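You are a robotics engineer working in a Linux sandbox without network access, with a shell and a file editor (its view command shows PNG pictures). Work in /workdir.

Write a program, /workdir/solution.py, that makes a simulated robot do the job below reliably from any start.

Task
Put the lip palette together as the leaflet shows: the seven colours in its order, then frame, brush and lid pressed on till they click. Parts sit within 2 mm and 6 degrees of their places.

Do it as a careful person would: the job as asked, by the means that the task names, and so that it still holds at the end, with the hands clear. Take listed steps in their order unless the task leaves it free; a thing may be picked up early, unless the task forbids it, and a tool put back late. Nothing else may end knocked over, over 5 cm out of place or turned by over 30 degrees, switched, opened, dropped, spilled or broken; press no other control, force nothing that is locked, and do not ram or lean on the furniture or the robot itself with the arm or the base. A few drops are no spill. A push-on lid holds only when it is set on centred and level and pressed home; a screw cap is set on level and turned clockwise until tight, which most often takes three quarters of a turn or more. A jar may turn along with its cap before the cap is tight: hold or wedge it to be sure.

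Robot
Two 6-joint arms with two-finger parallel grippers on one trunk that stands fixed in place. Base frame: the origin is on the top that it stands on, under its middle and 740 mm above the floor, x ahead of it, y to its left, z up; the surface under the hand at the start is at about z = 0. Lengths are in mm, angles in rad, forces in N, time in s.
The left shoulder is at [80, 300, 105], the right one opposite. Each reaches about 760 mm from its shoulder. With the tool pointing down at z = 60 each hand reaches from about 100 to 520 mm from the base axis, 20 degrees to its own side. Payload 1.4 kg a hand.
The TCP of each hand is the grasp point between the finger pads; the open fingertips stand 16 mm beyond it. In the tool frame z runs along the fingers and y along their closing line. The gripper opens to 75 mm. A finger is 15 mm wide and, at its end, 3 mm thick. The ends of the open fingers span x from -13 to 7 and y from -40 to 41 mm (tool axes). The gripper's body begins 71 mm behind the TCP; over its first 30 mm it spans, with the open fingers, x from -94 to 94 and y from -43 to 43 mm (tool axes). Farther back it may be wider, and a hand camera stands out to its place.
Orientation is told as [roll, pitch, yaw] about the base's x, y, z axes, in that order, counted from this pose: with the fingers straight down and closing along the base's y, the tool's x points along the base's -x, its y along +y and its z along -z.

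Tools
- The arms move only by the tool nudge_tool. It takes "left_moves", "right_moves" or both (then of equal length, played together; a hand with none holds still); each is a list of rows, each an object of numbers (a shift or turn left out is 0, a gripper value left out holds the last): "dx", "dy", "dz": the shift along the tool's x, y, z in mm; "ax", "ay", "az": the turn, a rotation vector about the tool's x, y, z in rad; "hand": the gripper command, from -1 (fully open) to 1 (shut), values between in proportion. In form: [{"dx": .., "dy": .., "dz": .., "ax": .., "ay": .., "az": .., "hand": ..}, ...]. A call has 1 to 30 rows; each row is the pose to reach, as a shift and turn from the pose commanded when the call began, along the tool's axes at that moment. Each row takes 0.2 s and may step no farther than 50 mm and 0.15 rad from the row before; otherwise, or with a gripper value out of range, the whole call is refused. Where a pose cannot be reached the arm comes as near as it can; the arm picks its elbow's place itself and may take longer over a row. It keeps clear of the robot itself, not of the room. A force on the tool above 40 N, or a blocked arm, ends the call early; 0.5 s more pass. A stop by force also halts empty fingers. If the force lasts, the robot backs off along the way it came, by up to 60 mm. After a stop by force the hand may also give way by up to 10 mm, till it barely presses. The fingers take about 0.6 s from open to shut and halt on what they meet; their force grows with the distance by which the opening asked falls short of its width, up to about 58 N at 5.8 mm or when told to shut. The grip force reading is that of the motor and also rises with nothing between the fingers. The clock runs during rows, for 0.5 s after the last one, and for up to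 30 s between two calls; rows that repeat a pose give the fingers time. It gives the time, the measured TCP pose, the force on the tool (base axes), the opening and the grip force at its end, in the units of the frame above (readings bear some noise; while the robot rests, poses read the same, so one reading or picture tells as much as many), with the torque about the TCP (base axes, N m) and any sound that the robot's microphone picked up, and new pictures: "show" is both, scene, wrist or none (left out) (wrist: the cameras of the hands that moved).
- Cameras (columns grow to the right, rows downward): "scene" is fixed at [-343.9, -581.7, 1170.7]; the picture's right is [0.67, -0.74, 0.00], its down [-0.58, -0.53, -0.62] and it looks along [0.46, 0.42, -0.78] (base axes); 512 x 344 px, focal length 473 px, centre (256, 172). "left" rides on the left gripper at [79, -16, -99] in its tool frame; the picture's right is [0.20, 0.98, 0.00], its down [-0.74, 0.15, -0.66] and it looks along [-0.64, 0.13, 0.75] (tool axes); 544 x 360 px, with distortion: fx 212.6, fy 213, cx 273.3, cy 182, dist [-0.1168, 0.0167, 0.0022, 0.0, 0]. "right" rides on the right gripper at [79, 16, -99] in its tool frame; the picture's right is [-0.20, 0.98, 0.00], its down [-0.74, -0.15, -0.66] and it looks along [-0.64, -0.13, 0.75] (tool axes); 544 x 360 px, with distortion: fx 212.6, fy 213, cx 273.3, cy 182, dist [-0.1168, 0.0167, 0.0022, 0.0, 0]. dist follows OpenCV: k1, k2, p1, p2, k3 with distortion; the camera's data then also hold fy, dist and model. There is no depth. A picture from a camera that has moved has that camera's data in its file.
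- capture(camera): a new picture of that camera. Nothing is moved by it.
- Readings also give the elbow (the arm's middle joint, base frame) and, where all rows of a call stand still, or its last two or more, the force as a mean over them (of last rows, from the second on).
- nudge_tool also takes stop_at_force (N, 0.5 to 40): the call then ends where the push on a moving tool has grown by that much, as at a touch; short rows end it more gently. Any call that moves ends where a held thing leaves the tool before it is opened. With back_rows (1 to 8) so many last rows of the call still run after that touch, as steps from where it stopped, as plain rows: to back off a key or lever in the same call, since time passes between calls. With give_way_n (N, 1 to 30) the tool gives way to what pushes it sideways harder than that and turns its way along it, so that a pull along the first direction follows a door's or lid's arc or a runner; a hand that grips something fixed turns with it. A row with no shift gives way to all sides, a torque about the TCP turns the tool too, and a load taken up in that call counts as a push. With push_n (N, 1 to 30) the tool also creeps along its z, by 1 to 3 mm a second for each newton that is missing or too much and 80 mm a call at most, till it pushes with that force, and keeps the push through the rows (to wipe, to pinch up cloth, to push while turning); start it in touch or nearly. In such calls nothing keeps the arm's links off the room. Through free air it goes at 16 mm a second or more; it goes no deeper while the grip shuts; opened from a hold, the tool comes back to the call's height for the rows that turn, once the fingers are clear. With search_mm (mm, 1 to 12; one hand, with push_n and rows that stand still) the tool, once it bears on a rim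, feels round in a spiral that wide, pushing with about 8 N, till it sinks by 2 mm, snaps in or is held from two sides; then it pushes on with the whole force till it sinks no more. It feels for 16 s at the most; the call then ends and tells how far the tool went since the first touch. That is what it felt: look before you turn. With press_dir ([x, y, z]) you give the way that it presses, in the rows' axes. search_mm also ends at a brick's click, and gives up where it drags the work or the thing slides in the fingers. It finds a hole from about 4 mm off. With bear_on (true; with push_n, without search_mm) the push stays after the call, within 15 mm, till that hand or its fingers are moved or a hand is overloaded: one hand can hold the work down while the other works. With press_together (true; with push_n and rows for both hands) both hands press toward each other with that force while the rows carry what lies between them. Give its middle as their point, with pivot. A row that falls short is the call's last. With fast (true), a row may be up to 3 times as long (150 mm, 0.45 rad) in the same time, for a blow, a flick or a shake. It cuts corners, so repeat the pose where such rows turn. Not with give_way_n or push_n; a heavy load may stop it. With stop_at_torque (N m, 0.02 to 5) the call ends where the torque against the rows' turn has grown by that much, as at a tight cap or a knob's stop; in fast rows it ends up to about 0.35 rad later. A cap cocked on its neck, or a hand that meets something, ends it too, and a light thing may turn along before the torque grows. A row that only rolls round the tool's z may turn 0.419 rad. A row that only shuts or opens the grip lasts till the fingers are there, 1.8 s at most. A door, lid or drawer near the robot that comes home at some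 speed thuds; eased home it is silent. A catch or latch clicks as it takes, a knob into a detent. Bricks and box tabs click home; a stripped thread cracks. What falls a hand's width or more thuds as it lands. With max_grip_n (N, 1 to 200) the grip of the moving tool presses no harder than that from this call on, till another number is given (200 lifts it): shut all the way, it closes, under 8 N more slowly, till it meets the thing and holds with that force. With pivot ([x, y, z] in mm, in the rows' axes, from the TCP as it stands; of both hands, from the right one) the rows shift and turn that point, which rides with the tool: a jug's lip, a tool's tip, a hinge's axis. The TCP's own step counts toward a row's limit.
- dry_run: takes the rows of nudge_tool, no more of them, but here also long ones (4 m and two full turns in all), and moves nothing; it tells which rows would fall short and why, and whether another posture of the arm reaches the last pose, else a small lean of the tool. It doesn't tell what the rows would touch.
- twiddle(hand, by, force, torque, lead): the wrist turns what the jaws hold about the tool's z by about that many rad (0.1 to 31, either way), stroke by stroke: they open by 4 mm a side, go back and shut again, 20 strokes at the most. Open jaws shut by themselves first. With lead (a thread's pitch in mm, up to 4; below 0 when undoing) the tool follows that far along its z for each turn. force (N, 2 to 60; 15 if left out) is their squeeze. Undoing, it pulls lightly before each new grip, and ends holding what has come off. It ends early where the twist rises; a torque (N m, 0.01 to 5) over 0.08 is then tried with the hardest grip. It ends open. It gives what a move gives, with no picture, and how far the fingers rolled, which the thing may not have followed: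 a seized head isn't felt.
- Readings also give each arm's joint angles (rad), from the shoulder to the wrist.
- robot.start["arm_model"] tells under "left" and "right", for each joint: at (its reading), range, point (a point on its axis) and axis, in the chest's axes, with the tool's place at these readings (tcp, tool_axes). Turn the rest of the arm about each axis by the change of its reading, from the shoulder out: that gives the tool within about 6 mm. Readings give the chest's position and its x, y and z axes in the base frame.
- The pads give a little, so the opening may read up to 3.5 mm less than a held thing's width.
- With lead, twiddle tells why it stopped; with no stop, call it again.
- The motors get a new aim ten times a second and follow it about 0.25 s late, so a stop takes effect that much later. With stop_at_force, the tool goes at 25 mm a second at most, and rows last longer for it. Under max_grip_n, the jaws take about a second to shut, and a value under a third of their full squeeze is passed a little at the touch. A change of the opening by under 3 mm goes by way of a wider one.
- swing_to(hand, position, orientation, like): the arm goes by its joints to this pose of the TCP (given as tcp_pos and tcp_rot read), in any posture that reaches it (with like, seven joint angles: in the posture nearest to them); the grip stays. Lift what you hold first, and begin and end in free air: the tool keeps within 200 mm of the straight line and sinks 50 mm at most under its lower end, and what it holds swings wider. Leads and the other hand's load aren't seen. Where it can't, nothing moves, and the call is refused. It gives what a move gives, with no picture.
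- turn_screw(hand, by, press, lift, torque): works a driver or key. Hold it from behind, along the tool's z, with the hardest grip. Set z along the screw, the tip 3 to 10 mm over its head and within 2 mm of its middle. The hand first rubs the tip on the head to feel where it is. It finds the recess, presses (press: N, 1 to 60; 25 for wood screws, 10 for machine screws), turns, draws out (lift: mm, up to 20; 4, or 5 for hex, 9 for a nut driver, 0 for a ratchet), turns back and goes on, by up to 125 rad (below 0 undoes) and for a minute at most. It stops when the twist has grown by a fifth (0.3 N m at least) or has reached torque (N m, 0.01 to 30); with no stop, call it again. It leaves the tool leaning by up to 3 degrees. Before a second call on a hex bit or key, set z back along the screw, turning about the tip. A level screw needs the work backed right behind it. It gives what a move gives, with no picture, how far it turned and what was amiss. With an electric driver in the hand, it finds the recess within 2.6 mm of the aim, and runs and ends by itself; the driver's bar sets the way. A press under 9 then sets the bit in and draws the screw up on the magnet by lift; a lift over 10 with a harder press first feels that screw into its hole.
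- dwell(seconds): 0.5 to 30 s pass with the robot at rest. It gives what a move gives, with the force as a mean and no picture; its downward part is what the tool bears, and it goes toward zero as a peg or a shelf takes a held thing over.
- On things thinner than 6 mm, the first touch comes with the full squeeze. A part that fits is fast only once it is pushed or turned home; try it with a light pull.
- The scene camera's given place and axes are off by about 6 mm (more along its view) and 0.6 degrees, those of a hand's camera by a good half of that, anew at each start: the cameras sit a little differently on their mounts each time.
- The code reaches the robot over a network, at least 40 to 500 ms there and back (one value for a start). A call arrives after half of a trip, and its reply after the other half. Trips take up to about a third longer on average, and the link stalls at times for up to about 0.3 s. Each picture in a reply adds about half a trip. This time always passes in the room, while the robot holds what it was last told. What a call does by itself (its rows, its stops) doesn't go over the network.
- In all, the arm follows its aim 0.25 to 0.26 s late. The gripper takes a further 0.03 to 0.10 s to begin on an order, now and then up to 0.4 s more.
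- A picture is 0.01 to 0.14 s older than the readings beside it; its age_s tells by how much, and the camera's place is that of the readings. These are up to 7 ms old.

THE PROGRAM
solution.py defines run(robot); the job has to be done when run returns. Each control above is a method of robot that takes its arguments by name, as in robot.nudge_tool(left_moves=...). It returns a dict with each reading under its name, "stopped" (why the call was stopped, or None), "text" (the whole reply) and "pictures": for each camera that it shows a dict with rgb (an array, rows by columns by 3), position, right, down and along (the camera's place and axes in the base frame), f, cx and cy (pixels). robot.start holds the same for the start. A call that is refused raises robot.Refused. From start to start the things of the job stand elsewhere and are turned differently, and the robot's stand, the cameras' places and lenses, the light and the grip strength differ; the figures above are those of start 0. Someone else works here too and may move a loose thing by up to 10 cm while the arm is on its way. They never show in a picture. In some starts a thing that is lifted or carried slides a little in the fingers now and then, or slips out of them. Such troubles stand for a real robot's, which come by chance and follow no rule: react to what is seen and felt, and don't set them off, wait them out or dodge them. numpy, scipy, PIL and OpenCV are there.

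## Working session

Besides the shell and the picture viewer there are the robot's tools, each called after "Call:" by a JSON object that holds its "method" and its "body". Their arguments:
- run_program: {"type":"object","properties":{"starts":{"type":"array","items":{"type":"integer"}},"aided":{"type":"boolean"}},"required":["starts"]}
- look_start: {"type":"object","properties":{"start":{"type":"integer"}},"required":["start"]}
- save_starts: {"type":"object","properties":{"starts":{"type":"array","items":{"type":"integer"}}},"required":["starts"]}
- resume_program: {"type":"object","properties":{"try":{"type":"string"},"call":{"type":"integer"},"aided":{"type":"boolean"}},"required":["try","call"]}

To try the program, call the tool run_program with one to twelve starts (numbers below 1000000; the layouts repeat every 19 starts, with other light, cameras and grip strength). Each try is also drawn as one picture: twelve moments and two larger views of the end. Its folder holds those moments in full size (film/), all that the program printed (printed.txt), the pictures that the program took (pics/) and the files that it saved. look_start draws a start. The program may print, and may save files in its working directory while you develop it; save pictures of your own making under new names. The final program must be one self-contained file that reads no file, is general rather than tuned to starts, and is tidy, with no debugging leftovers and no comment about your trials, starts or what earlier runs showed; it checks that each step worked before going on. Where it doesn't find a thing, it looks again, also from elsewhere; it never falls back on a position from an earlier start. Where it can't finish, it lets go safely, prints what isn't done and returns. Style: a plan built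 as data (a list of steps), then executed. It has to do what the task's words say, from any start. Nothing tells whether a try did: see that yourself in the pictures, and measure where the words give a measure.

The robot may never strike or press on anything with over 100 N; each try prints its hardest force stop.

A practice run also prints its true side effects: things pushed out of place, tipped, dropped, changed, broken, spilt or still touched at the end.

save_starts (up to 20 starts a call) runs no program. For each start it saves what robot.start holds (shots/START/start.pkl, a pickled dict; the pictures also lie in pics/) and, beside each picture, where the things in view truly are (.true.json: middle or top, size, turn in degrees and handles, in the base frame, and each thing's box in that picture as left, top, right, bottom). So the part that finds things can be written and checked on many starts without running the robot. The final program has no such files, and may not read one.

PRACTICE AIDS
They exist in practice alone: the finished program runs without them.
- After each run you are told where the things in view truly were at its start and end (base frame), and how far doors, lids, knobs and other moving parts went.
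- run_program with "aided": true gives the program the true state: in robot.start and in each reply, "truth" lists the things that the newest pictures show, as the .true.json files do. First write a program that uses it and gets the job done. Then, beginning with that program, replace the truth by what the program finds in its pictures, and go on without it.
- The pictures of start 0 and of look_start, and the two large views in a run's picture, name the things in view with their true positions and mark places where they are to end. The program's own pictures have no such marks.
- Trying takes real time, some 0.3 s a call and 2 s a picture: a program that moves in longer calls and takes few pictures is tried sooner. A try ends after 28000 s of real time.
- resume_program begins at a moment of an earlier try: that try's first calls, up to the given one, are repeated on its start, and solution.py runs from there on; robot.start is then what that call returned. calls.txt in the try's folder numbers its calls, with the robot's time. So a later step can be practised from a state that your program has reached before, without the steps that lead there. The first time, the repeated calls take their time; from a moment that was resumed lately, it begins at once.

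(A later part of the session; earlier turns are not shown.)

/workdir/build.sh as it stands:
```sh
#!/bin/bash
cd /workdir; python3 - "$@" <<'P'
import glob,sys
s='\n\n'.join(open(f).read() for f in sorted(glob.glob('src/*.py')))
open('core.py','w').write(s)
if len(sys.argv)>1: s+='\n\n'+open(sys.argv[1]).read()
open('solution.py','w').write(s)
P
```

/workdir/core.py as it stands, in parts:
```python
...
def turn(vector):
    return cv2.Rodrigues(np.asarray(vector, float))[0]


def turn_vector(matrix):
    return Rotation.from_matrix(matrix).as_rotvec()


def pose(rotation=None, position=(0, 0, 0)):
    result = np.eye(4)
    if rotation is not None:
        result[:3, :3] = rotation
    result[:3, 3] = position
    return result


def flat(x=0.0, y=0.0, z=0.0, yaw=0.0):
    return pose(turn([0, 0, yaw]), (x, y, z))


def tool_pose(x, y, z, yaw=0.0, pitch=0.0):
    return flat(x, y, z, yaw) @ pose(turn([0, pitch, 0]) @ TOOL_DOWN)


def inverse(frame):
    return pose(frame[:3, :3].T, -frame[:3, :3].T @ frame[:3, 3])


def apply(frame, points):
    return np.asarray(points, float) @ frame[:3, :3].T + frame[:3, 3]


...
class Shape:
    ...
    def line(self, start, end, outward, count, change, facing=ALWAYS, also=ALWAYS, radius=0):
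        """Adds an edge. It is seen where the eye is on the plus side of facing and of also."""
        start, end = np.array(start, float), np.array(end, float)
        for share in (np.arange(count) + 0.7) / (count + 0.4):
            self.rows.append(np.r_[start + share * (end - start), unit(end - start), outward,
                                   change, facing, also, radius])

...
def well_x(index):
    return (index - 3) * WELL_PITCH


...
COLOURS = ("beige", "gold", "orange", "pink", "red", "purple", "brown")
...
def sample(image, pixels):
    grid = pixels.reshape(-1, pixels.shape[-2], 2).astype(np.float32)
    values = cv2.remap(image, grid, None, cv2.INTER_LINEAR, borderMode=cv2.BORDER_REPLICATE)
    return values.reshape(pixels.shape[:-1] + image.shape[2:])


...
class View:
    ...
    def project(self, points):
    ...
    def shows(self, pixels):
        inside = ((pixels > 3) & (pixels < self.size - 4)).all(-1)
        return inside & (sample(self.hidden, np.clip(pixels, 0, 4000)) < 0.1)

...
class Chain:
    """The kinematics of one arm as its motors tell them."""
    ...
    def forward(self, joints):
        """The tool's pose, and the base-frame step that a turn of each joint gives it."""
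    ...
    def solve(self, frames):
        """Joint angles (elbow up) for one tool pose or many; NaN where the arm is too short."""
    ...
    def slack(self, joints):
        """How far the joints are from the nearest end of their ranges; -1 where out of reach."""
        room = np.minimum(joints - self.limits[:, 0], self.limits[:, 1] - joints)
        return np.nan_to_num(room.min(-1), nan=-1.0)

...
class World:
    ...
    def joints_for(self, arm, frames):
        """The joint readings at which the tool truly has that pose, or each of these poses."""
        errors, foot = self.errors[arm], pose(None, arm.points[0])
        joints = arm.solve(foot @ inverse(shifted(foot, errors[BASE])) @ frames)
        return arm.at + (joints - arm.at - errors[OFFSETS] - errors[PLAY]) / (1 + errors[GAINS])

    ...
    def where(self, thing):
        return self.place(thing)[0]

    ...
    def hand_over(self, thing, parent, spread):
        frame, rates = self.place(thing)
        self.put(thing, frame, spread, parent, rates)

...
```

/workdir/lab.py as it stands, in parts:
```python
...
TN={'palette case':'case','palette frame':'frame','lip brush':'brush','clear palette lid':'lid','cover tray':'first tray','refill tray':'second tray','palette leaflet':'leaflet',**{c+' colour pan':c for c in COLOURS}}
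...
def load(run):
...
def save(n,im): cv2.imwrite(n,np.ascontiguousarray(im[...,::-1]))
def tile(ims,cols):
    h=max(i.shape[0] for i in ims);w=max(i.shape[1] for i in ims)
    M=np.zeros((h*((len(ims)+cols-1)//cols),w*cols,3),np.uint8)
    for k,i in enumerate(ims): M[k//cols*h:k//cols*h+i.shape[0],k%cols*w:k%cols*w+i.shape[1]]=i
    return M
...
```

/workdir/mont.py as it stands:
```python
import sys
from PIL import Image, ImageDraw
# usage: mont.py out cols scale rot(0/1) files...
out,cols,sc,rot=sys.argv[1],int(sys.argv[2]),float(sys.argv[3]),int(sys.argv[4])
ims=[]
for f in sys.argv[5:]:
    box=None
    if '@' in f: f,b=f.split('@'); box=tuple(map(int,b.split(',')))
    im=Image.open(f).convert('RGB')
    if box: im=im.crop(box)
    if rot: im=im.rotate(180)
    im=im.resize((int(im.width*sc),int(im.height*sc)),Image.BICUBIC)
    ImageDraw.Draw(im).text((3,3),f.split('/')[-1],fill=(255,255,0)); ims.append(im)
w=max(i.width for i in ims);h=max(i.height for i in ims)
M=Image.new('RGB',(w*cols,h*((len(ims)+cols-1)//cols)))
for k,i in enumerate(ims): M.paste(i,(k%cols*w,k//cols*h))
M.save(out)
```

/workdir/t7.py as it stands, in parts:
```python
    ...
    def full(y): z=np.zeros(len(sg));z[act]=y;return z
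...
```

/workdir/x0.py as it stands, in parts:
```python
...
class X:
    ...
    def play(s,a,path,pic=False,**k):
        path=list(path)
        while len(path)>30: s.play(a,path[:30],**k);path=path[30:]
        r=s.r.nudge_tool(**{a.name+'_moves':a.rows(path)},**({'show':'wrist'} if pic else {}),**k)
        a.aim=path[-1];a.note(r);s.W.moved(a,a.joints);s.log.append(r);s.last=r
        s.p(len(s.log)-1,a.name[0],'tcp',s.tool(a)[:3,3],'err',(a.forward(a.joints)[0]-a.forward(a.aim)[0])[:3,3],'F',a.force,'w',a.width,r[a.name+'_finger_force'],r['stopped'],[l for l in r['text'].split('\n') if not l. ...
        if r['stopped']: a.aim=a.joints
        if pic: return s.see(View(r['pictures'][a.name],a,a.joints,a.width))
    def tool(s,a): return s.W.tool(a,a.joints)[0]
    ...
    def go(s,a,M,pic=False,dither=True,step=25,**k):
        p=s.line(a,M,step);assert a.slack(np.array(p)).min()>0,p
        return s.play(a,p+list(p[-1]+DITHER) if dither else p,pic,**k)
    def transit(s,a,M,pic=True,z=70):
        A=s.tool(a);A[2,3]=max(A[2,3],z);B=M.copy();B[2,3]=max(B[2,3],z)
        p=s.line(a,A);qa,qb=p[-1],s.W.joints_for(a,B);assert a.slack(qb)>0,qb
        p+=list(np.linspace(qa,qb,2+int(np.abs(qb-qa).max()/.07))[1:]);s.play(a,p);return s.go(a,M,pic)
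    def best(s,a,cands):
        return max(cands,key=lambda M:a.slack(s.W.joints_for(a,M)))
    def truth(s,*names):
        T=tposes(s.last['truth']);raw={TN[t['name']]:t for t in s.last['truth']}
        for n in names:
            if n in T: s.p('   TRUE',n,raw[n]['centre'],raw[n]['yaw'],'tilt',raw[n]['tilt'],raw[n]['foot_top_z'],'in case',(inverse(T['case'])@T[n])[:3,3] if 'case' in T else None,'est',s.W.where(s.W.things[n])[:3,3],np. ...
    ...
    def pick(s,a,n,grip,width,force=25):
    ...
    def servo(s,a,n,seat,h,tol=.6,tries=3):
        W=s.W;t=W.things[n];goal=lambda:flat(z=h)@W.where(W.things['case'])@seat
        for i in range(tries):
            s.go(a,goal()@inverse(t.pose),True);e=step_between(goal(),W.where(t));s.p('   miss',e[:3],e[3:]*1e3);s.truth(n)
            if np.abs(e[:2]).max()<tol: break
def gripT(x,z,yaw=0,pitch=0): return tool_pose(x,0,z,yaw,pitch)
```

Call:
{"method": "run_program", "body": {"starts": [0], "aided": true}}

```text
start 0: the program ran to its end; ended at 163 s after 128 calls; force stops 0; side effects: none; picture: runs/011_start0/film.png
truly, at the start (base frame, mm): palette case middle [209.0, -54.0, 5.0], turned -76.0 degrees; beige colour pan middle [297.0, 76.0, 7.0], turned -106.0 degrees; gold colour pan middle [376.0, 403.0, 7.0], turned -178.0 degrees; orange colour pan middle [173.0, 171.0, 7.0], turned 100.0 degrees; pink colour pan middle [247.0, 303.0, 12.0], turned -124.0 degrees; red colour pan middle [371.0, 328.0, 12.0], turned 93.0 degrees; purple colour pan middle [427.0, 168.0, 12.0], turned 134.0 degrees; brown colour pan middle [343.0, 185.0, 12.0], turned -1.0 degrees; palette frame middle [275.0, -318.0, 15.0], turned -96.0 degrees; lip brush middle [438.0, -334.0, 19.0], turned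 -96.0 degrees; clear palette lid middle [364.0, -327.0, 13.0], turned -96.0 degrees; cover tray middle [351.0, -325.0, 10.0], turned -96.0 degrees; refill tray middle [345.0, 235.0, 5.0], turned -90.0 degrees; palette leaflet middle [595.0, 39.0, 133.0], turned -89.0 degrees
truly, at the end (base frame, mm): palette case middle [209.0, -54.0, 5.0], turned -76.0 degrees; beige colour pan middle [297.0, 76.0, 7.0], turned -106.0 degrees; gold colour pan middle [376.0, 403.0, 7.0], turned -178.0 degrees; orange colour pan middle [173.0, 171.0, 7.0], turned 100.0 degrees; pink colour pan middle [247.0, 303.0, 12.0], turned -124.0 degrees; red colour pan middle [371.0, 328.0, 12.0], turned 93.0 degrees; purple colour pan middle [427.0, 168.0, 12.0], turned 134.0 degrees; brown colour pan middle [343.0, 185.0, 12.0], turned -1.0 degrees; palette frame middle [275.0, -318.0, 15.0], turned -96.0 degrees; lip brush middle [438.0, -334.0, 19.0], turned -96.0 degrees; clear palette lid middle [364.0, -327.0, 13.0], turned -96.0 degrees; cover tray middle [351.0, -325.0, 10.0], turned -96.0 degrees; refill tray middle [345.0, 235.0, 5.0], turned -90.0 degrees; palette leaflet middle [595.0, 39.0, 133.0], turned -89.0 degrees
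```

```bash
cd /workdir && cat > u9.py <<'E'
from lab import *
import glob
log=pickle.load(open(sorted(glob.glob('runs/*'))[-1]+'/log.pkl','rb'));ims=[]
for l in log:
    for j in range(6):
        im=np.full((260,260,3),255,np.uint8);P=lambda a,b:(int(130+a*5),int(130-b*5))
        cv2.line(im,P(-25,-25),P(25,25),(200,200,200));cv2.line(im,P(-25,0),P(25,0),(200,200,200))
        for k in(-10,10): cv2.line(im,P(k,-1),P(k,1),(0,0,0))
        for c,col in((1,(255,0,0)),(2,(0,0,255))):
            for p,q in zip(l,l[1:]): cv2.line(im,P(p[0],p[c][j]),P(q[0],q[c][j]),col,1,cv2.LINE_AA)
        ims.append(im)
save('tmp/a.png',tile(ims,6))
E
python3 u9.py
```

```text
(no output)
```

View /workdir/tmp/a.png

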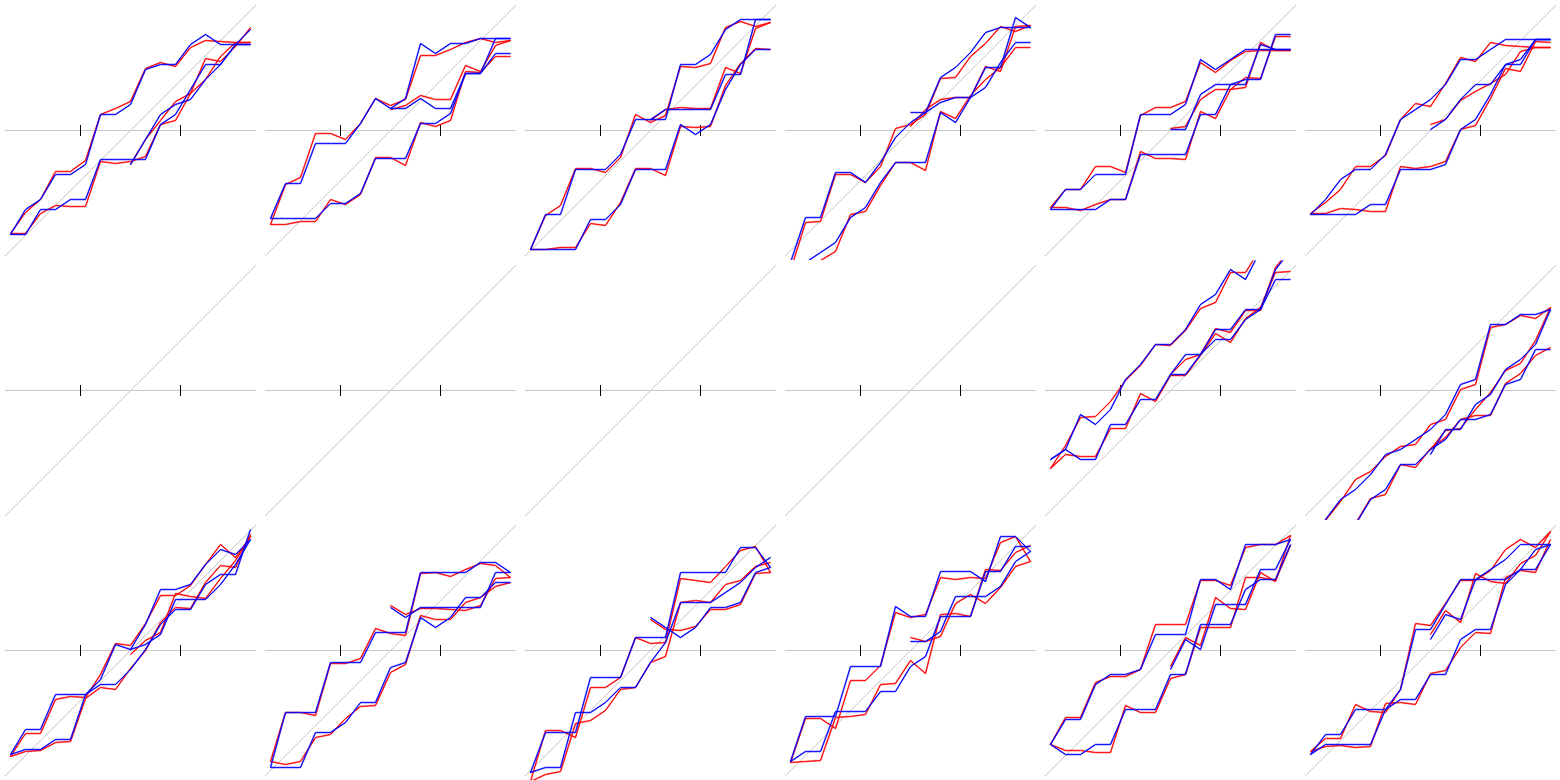

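```bash
cd /workdir && python3 -c "
from lab import *
log=pickle.load(open('runs/011_start0/log.pkl','rb'))
L=pickle.load(open('runs/007_start0/log.pkl','rb'));a=Chain(L[0],'left');q=a.solve(tool_pose(240,-110,70,-1.2));print(q)
SG=np.array([1,1,-1,1,1,1])
for A,e,f in log[1][::4]: print(A,e.round(),(a.forward(q+e*SG/1e3)[0]-a.forward(q+A*SG/1e3)[0])[:3,3])
"; grep -c . runs/011_start0/calls.txt; python3 mont.py tmp/a.png 3 1 0 $(ls runs/011_start0/film/*.png | sed -n '5,7p')
```

```text
[ 1.161  1.078  0.409  1.654  1.571 -0.039]
0 [-144. -178. -294. -132.    3.  -12.] [50.401 42.702 10.299]
12 [-131. -177. -322. -134.   11.   -1.] [47.73  44.661  6.227]
24 [-113. -172. -320. -128.   28.   17.] [46.747 43.161  7.127]
12 [-121. -178. -328. -132.   23.   13.] [44.83  44.76   5.627]
0 [-136. -180. -317. -140.    9.   -7.] [46.701 43.402  5.999]
-12 [-146. -186. -324. -145.   -2.  -16.] [45.161 44.686  4.742]
-24 [-162. -194. -320. -150.  -16.  -28.] [46.513 45.11   6.257]
-12 [-154. -196. -334. -150.   -8.  -22.] [47.061 46.486  6.542]
0 [-143. -191. -327. -140.    3.  -12.] [47.601 46.003  8.499]
12 [-133. -178. -323. -135.    9.   -5.] [48.53  45.161  6.527]
24 [-119. -176. -334. -134.   24.    8.] [47.747 44.961  5.927]
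128
```

View /workdir/tmp/a.png

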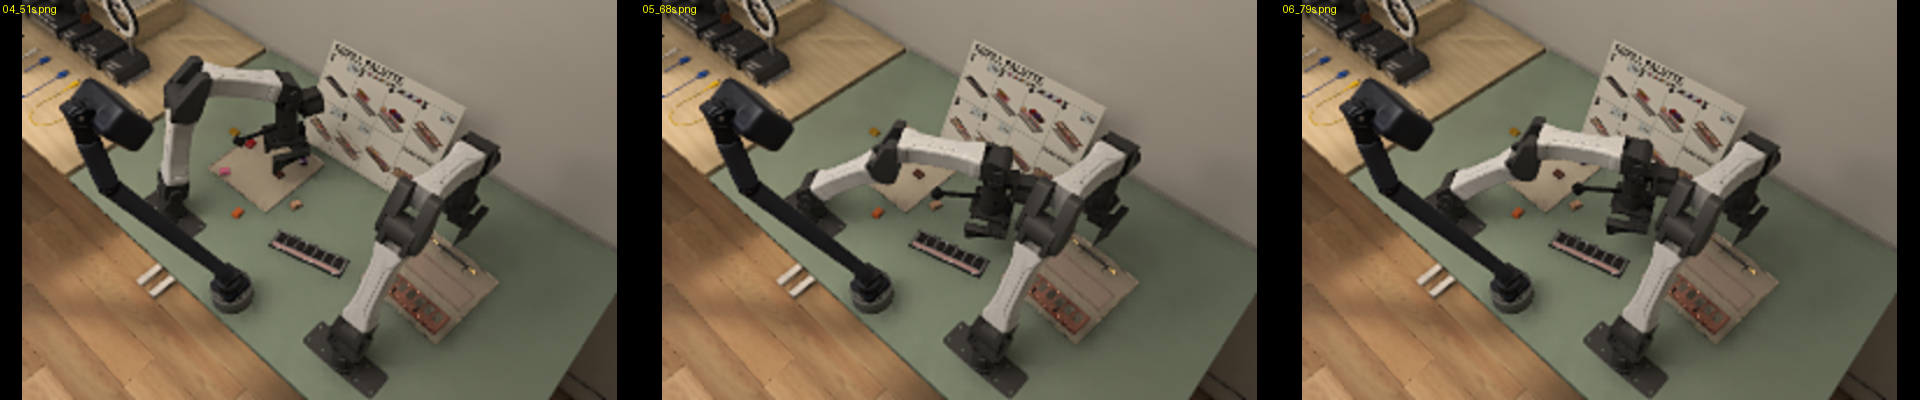

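```bash
cd /workdir
cat >> x0.py <<'E'
def sink(x,a,M,n=5,pic=False,amp=1,**k):
    q=x.W.joints_for(a,M);p=list(np.linspace(a.aim,q,n+1)[1:])+[q]*4
    A=[10*(-1)**i for i in range(n)]+[(-1)**(n+i)*v for i,v in enumerate((10,8,6,0))]
    return x.play(a,[pp+amp*aa*np.array([1,1,-1.2,1,1,1])*1e-3 for pp,aa in zip(p,A)],pic,**k)
def pan_in(x,L,i,picked=False,z=55):
    W=x.W;case=W.things['case'];n=COLOURS[i];t=W.things[n]
    opts=[(gripT(0,21,g),flat(well_x(i),6,5,f)) for g in(0,np.pi) for f in(0,np.pi)]
    if picked: opts=[(inverse(t.pose),s) for _,s in opts]
    grip,seat=max(opts,key=lambda o:min(9 if picked else L.slack(W.joints_for(L,W.where(t)@o[0])),L.slack(W.joints_for(L,W.where(case)@o[1]@o[0]))))
    if not picked: x.pick(L,n,grip,30)
    goal=lambda h:flat(z=h)@W.where(case)@seat@inverse(t.pose)
    x.transit(L,goal(22),z=z);x.servo(L,n,seat,9,1.5,2)
    sink(x,L,goal(-2));x.truth(n)
    L.opening=40;x.play(L,[L.aim]*4);W.hand_over(t,case,[1,1,2,.05,.05,.04])
    x.go(L,flat(z=22)@x.tool(L),True);x.truth(n,'case');x.p('  result',t.pose[:3,3],turn_vector(t.pose[:3,:3]@seat[:3,:3])*1e3)
E
cat > e3.py <<'E'
def run(robot):
    x=X(robot,'/workdir/runs/010_start0/state.pkl');W=x.W;L,R=x.arms;case=W.things['case']
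    try:
        pan_in(x,L,6,True,50)
        x.go(L,flat(z=10)@W.where(case)@gripT(0,50,np.pi))if 0 else None
        x.transit(L,tool_pose(250,50,70,-1.2),False,z=50)
        pan_in(x,L,1)
        x.transit(L,tool_pose(260,470,130,1.4),False)
        x.save('state1.pkl')
        n='frame';t=W.things[n]
        opts=[gripT(s*-25,17.5,g) for g,s in((0,1),(np.pi,-1))];seat=flat(0,0,4)
        for g in opts: x.p(R.slack(W.joints_for(R,W.where(t)@g)),R.slack(W.joints_for(R,W.where(case)@seat@g)))
        grip=max(opts,key=lambda g:min(R.slack(W.joints_for(R,W.where(t)@g)),R.slack(W.joints_for(R,W.where(case)@seat@g))))
        x.pick(R,n,grip,58)
        goal=lambda h,y=0:flat(z=h)@W.where(case)@flat(0,y)@seat@inverse(t.pose)
        x.transit(R,goal(45,65));x.truth(n,'case');x.go(R,goal(25,62),True);x.truth(n,'case');x.servo(R,n,seat,25,1,1);x.servo(R,n,seat,18,1,1)
    finally: x.save()
E
cat x0.py e3.py > tmp/e.py; ./build.sh tmp/e.py
cat > so.sh <<'E'
#!/bin/bash
sed 's/None \[\] {}//; s/   TRUE//' $(ls -d runs/* | tail -1)/out.txt | cut -c1-${1:-190}
E
chmod +x so.sh
```

```text
(no output)
```

Call:
{"method": "resume_program", "body": {"try": "010_start0", "call": 88, "aided": true}}

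```text
start 0: the program crashed; ended at 272 s after 0 calls; force stops 0; side effects: pa brown is still touched; picture: runs/012_start0/film.png
truly, at the start (base frame, mm): palette case middle [209.0, -54.0, 5.0], turned -76.0 degrees; beige colour pan middle [297.0, 76.0, 7.0], turned -106.0 degrees; gold colour pan middle [376.0, 403.0, 7.0], turned -178.0 degrees; orange colour pan middle [173.0, 171.0, 7.0], turned 100.0 degrees; pink colour pan middle [247.0, 303.0, 12.0], turned -124.0 degrees; red colour pan middle [371.0, 328.0, 12.0], turned 93.0 degrees; purple colour pan middle [427.0, 168.0, 12.0], turned 134.0 degrees; brown colour pan middle [343.0, 185.0, 12.0], turned -1.0 degrees; palette frame middle [275.0, -318.0, 15.0], turned -96.0 degrees; lip brush middle [438.0, -334.0, 19.0], turned -96.0 degrees; clear palette lid middle [364.0, -327.0, 13.0], turned -96.0 degrees; cover tray middle [351.0, -325.0, 10.0], turned -96.0 degrees; refill tray middle [345.0, 235.0, 5.0], turned -90.0 degrees; palette leaflet middle [595.0, 39.0, 133.0], turned -89.0 degrees
truly, at the end (base frame, mm): palette case middle [209.0, -54.0, 5.0], turned -76.0 degrees; beige colour pan middle [195.0, 26.0, 12.0], turned -76.0 degrees; gold colour pan middle [202.0, -1.0, 14.0], turned 104.0 degrees; orange colour pan middle [209.0, -26.0, 12.0], turned 104.0 degrees; pink colour pan middle [217.0, -52.0, 14.0], turned 103.0 degrees; red colour pan middle [222.0, -79.0, 12.0], turned -76.0 degrees; purple colour pan middle [228.0, -105.0, 12.0], turned 104.0 degrees; brown colour pan middle [341.0, 184.0, 42.0], turned -1.0 degrees; palette frame middle [275.0, -318.0, 15.0], turned -96.0 degrees; lip brush middle [438.0, -334.0, 19.0], turned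 -96.0 degrees; clear palette lid middle [364.0, -327.0, 13.0], turned -96.0 degrees; refill tray middle [345.0, 235.0, 5.0], turned -90.0 degrees; cover tray middle [351.0, -325.0, 10.0], turned -96.0 degrees; palette leaflet middle [595.0, 39.0, 133.0], turned -89.0 degrees
Traceback (most recent call last):
  File "solution.py", line 746, in run
    pan_in(x,L,6,True,50)
    ~~~~~~^^^^^^^^^^^^^^^
  File "solution.py", line 739, in pan_in
    x.transit(L,goal(22),z=z);x.servo(L,n,seat,9,1.5,2)
    ~~~~~~~~~^^^^^^^^^^^^^^^^
  File "solution.py", line 701, in transit
    p=s.line(a,A);qa,qb=p[-1],s.W.joints_for(a,B);assert a.slack(qb)>0,qb
                                                         ^^^^^^^^^^^^^
AssertionError: [ 1.2  nan  nan  nan  1.5 -0.1]
```

```bash
cd /workdir && ./so.sh
```

```text
saved state.pkl at call 88
```

```bash
cd /workdir && cat > u10.py <<'E'
from lab import *
L=pickle.load(open('runs/007_start0/log.pkl','rb'));a=Chain(L[0],'left')
print(a.zero,a.limits.T,np.abs(a.links),a.zero[2]-np.angle(a.links[1]/a.links[0]))
for tilt in (0,-.15,-.3,.3):
  for z in (20,36,60,80,130):
    o=[]
    for yaw in (0,1,1.9):
        r=np.arange(40,640,2.);q=a.solve(np.array([tool_pose(60+x,300,z,yaw,tilt) for x in r]));ok=a.slack(q)>.04
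        o.append((r[ok].min(),r[ok].max(),q[ok][-1][2].round(2)) if ok.any() else None)
    print(tilt,z,[tuple(map(float,x)) if x else x for x in o])
for s in range(19):
    T={TN[t['name']]:t for t in pickle.load(open('shots/%d/start.pkl'%s,'rb')).get('truth',[])}
    if s==0: print(len(T))
E
python3 u10.py; ls shots/0 shots/0/pics; head -c 600 shots/0/pics/*scene*.true.json
```

```text
[ 0. -0.  0. -0.  0.  0.] [[-2.583 -1.536  0.035 -1.536  0.035 -2.059]
 [ 3.019  2.059  3.054  1.536  3.107  2.059]] [264.068 252.256  74.024] 0.24002912311030566
0 20 [(40.0, 462.0, 0.55), (40.0, 480.0, 0.57), (40.0, 518.0, 0.56)]
0 36 [(40.0, 454.0, 0.6), (40.0, 472.0, 0.62), (40.0, 510.0, 0.61)]
0 60 [(40.0, 438.0, 0.72), (40.0, 458.0, 0.7), (50.0, 494.0, 0.73)]
0 80 [(40.0, 422.0, 0.81), (40.0, 442.0, 0.8), (72.0, 480.0, 0.79)]
0 130 [(86.0, 364.0, 1.09), (100.0, 382.0, 1.1), (136.0, 420.0, 1.09)]
-0.15 20 [(40.0, 502.0, 0.39), (40.0, 504.0, 0.45), (40.0, 502.0, 0.65)]
-0.15 36 [(40.0, 496.0, 0.41), (40.0, 498.0, 0.47), (42.0, 492.0, 0.72)]
-0.15 60 [(40.0, 486.0, 0.44), (40.0, 486.0, 0.54), (62.0, 474.0, 0.83)]
-0.15 80 [(40.0, 474.0, 0.53), (42.0, 472.0, 0.64), (82.0, 456.0, 0.93)]
-0.15 130 [(70.0, 434.0, 0.74), (92.0, 424.0, 0.89), (156.0, 384.0, 1.26)]
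-0.3 20 [(40.0, 540.0, 0.34), (40.0, 526.0, 0.34), (64.0, 482.0, 0.77)]
-0.3 36 [(40.0, 534.0, 0.37), (40.0, 520.0, 0.37), (64.0, 470.0, 0.85)]
-0.3 60 [(40.0, 524.0, 0.41), (44.0, 510.0, 0.4), (78.0, 450.0, 0.96)]
-0.3 80 [(40.0, 516.0, 0.37), (56.0, 498.0, 0.5), (100.0, 428.0, 1.07)]
-0.3 130 [(62.0, 488.0, 0.42), (94.0, 458.0, 0.73), (198.0, 328.0, 1.5)]
0.3 20 [(40.0, 362.0, 1.06), (40.0, 422.0, 0.87), (40.0, 542.0, 0.43)]
0.3 36 [(40.0, 348.0, 1.14), (40.0, 412.0, 0.93), (40.0, 536.0, 0.47)]
0.3 60 [(40.0, 322.0, 1.27), (40.0, 390.0, 1.06), (40.0, 526.0, 0.52)]
0.3 80 [(40.0, 294.0, 1.4), (40.0, 368.0, 1.17), (66.0, 514.0, 0.61)]
0.3 130 [None, (158.0, 256.0, 1.64), (134.0, 470.0, 0.87)]
0
shots/0:
pics
start.pkl

shots/0/pics:
000_left.json
000_left.png
000_left.true.json
000_right.json
000_right.png
000_right.true.json
000_scene.json
000_scene.png
000_scene.true.json
{"time_s": 0.0, "things": [{"name": "palette case", "centre": [209.0, -54.0, 5.0], "size": [204.0, 58.0, 9.0], "yaw": -76.0, "tilt": 0, "foot_top_z": [0.0, 9.0], "box": [212, 197, 282, 240]}, {"name": "beige colour pan", "centre": [297.0, 76.0, 7.0], "size": [22.0, 30.0, 14.0], "yaw": -106.0, "tilt": 0, "foot_top_z": [0.0, 14.0], "box": [230, 171, 241, 181]}, {"name": "gold colour pan", "centre": [376.0, 403.0, 7.0], "size": [22.0, 30.0, 14.0], "yaw": -178.0, "tilt": 0, "foot_top_z": [0.0, 14.0], "box": [178, 109, 188, 118]}, {"name": "orange colour pan", "centre": [173.0, 171.0, 7.0], "size":
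```

```bash
cd /workdir && cat > u11.py <<'E'
from lab import *
import glob
ims=[]
for f in sorted(glob.glob('tmp/cal_00[67]*.pkl'))[:11]:
    W,V,tr=pickle.load(open(f,'rb'));best=[]
    F=tr['leaflet']@pose(turn([np.radians(63),0,0]),(0,-96,0))
    u,w=np.meshgrid(np.arange(-240,240,1.),np.arange(320,-20,-1.));P=np.stack([u,w,0*u],-1)
    for v in V:
        C=apply(inverse(v.cam)@F,P);px=v.project(C);ok=v.shows(px)&(C[...,2]>50)
        best.append((ok.mean()+ok[180:,340:].mean(),v.i,px,ok,v))
    _,i,px,ok,v=max(best,key=lambda b:b[0])
    im=sample(v.rgb.astype(np.float32),px)*ok[...,None];im=np.clip(im*1.3,0,255).astype(np.uint8)
    for x in(-210,210): cv2.line(im,(x+240,0),(x+240,340),(0,255,255))
    for y in(0,297): cv2.line(im,(0,320-y),(480,320-y),(0,255,255))
    cv2.putText(im,f[8:-4]+' %d'%i,(3,12),0,.4,(255,255,0));ims.append(im)
save('tmp/a.png',tile(ims[:9],3))
E
python3 u11.py
```

```text
(no output)
```

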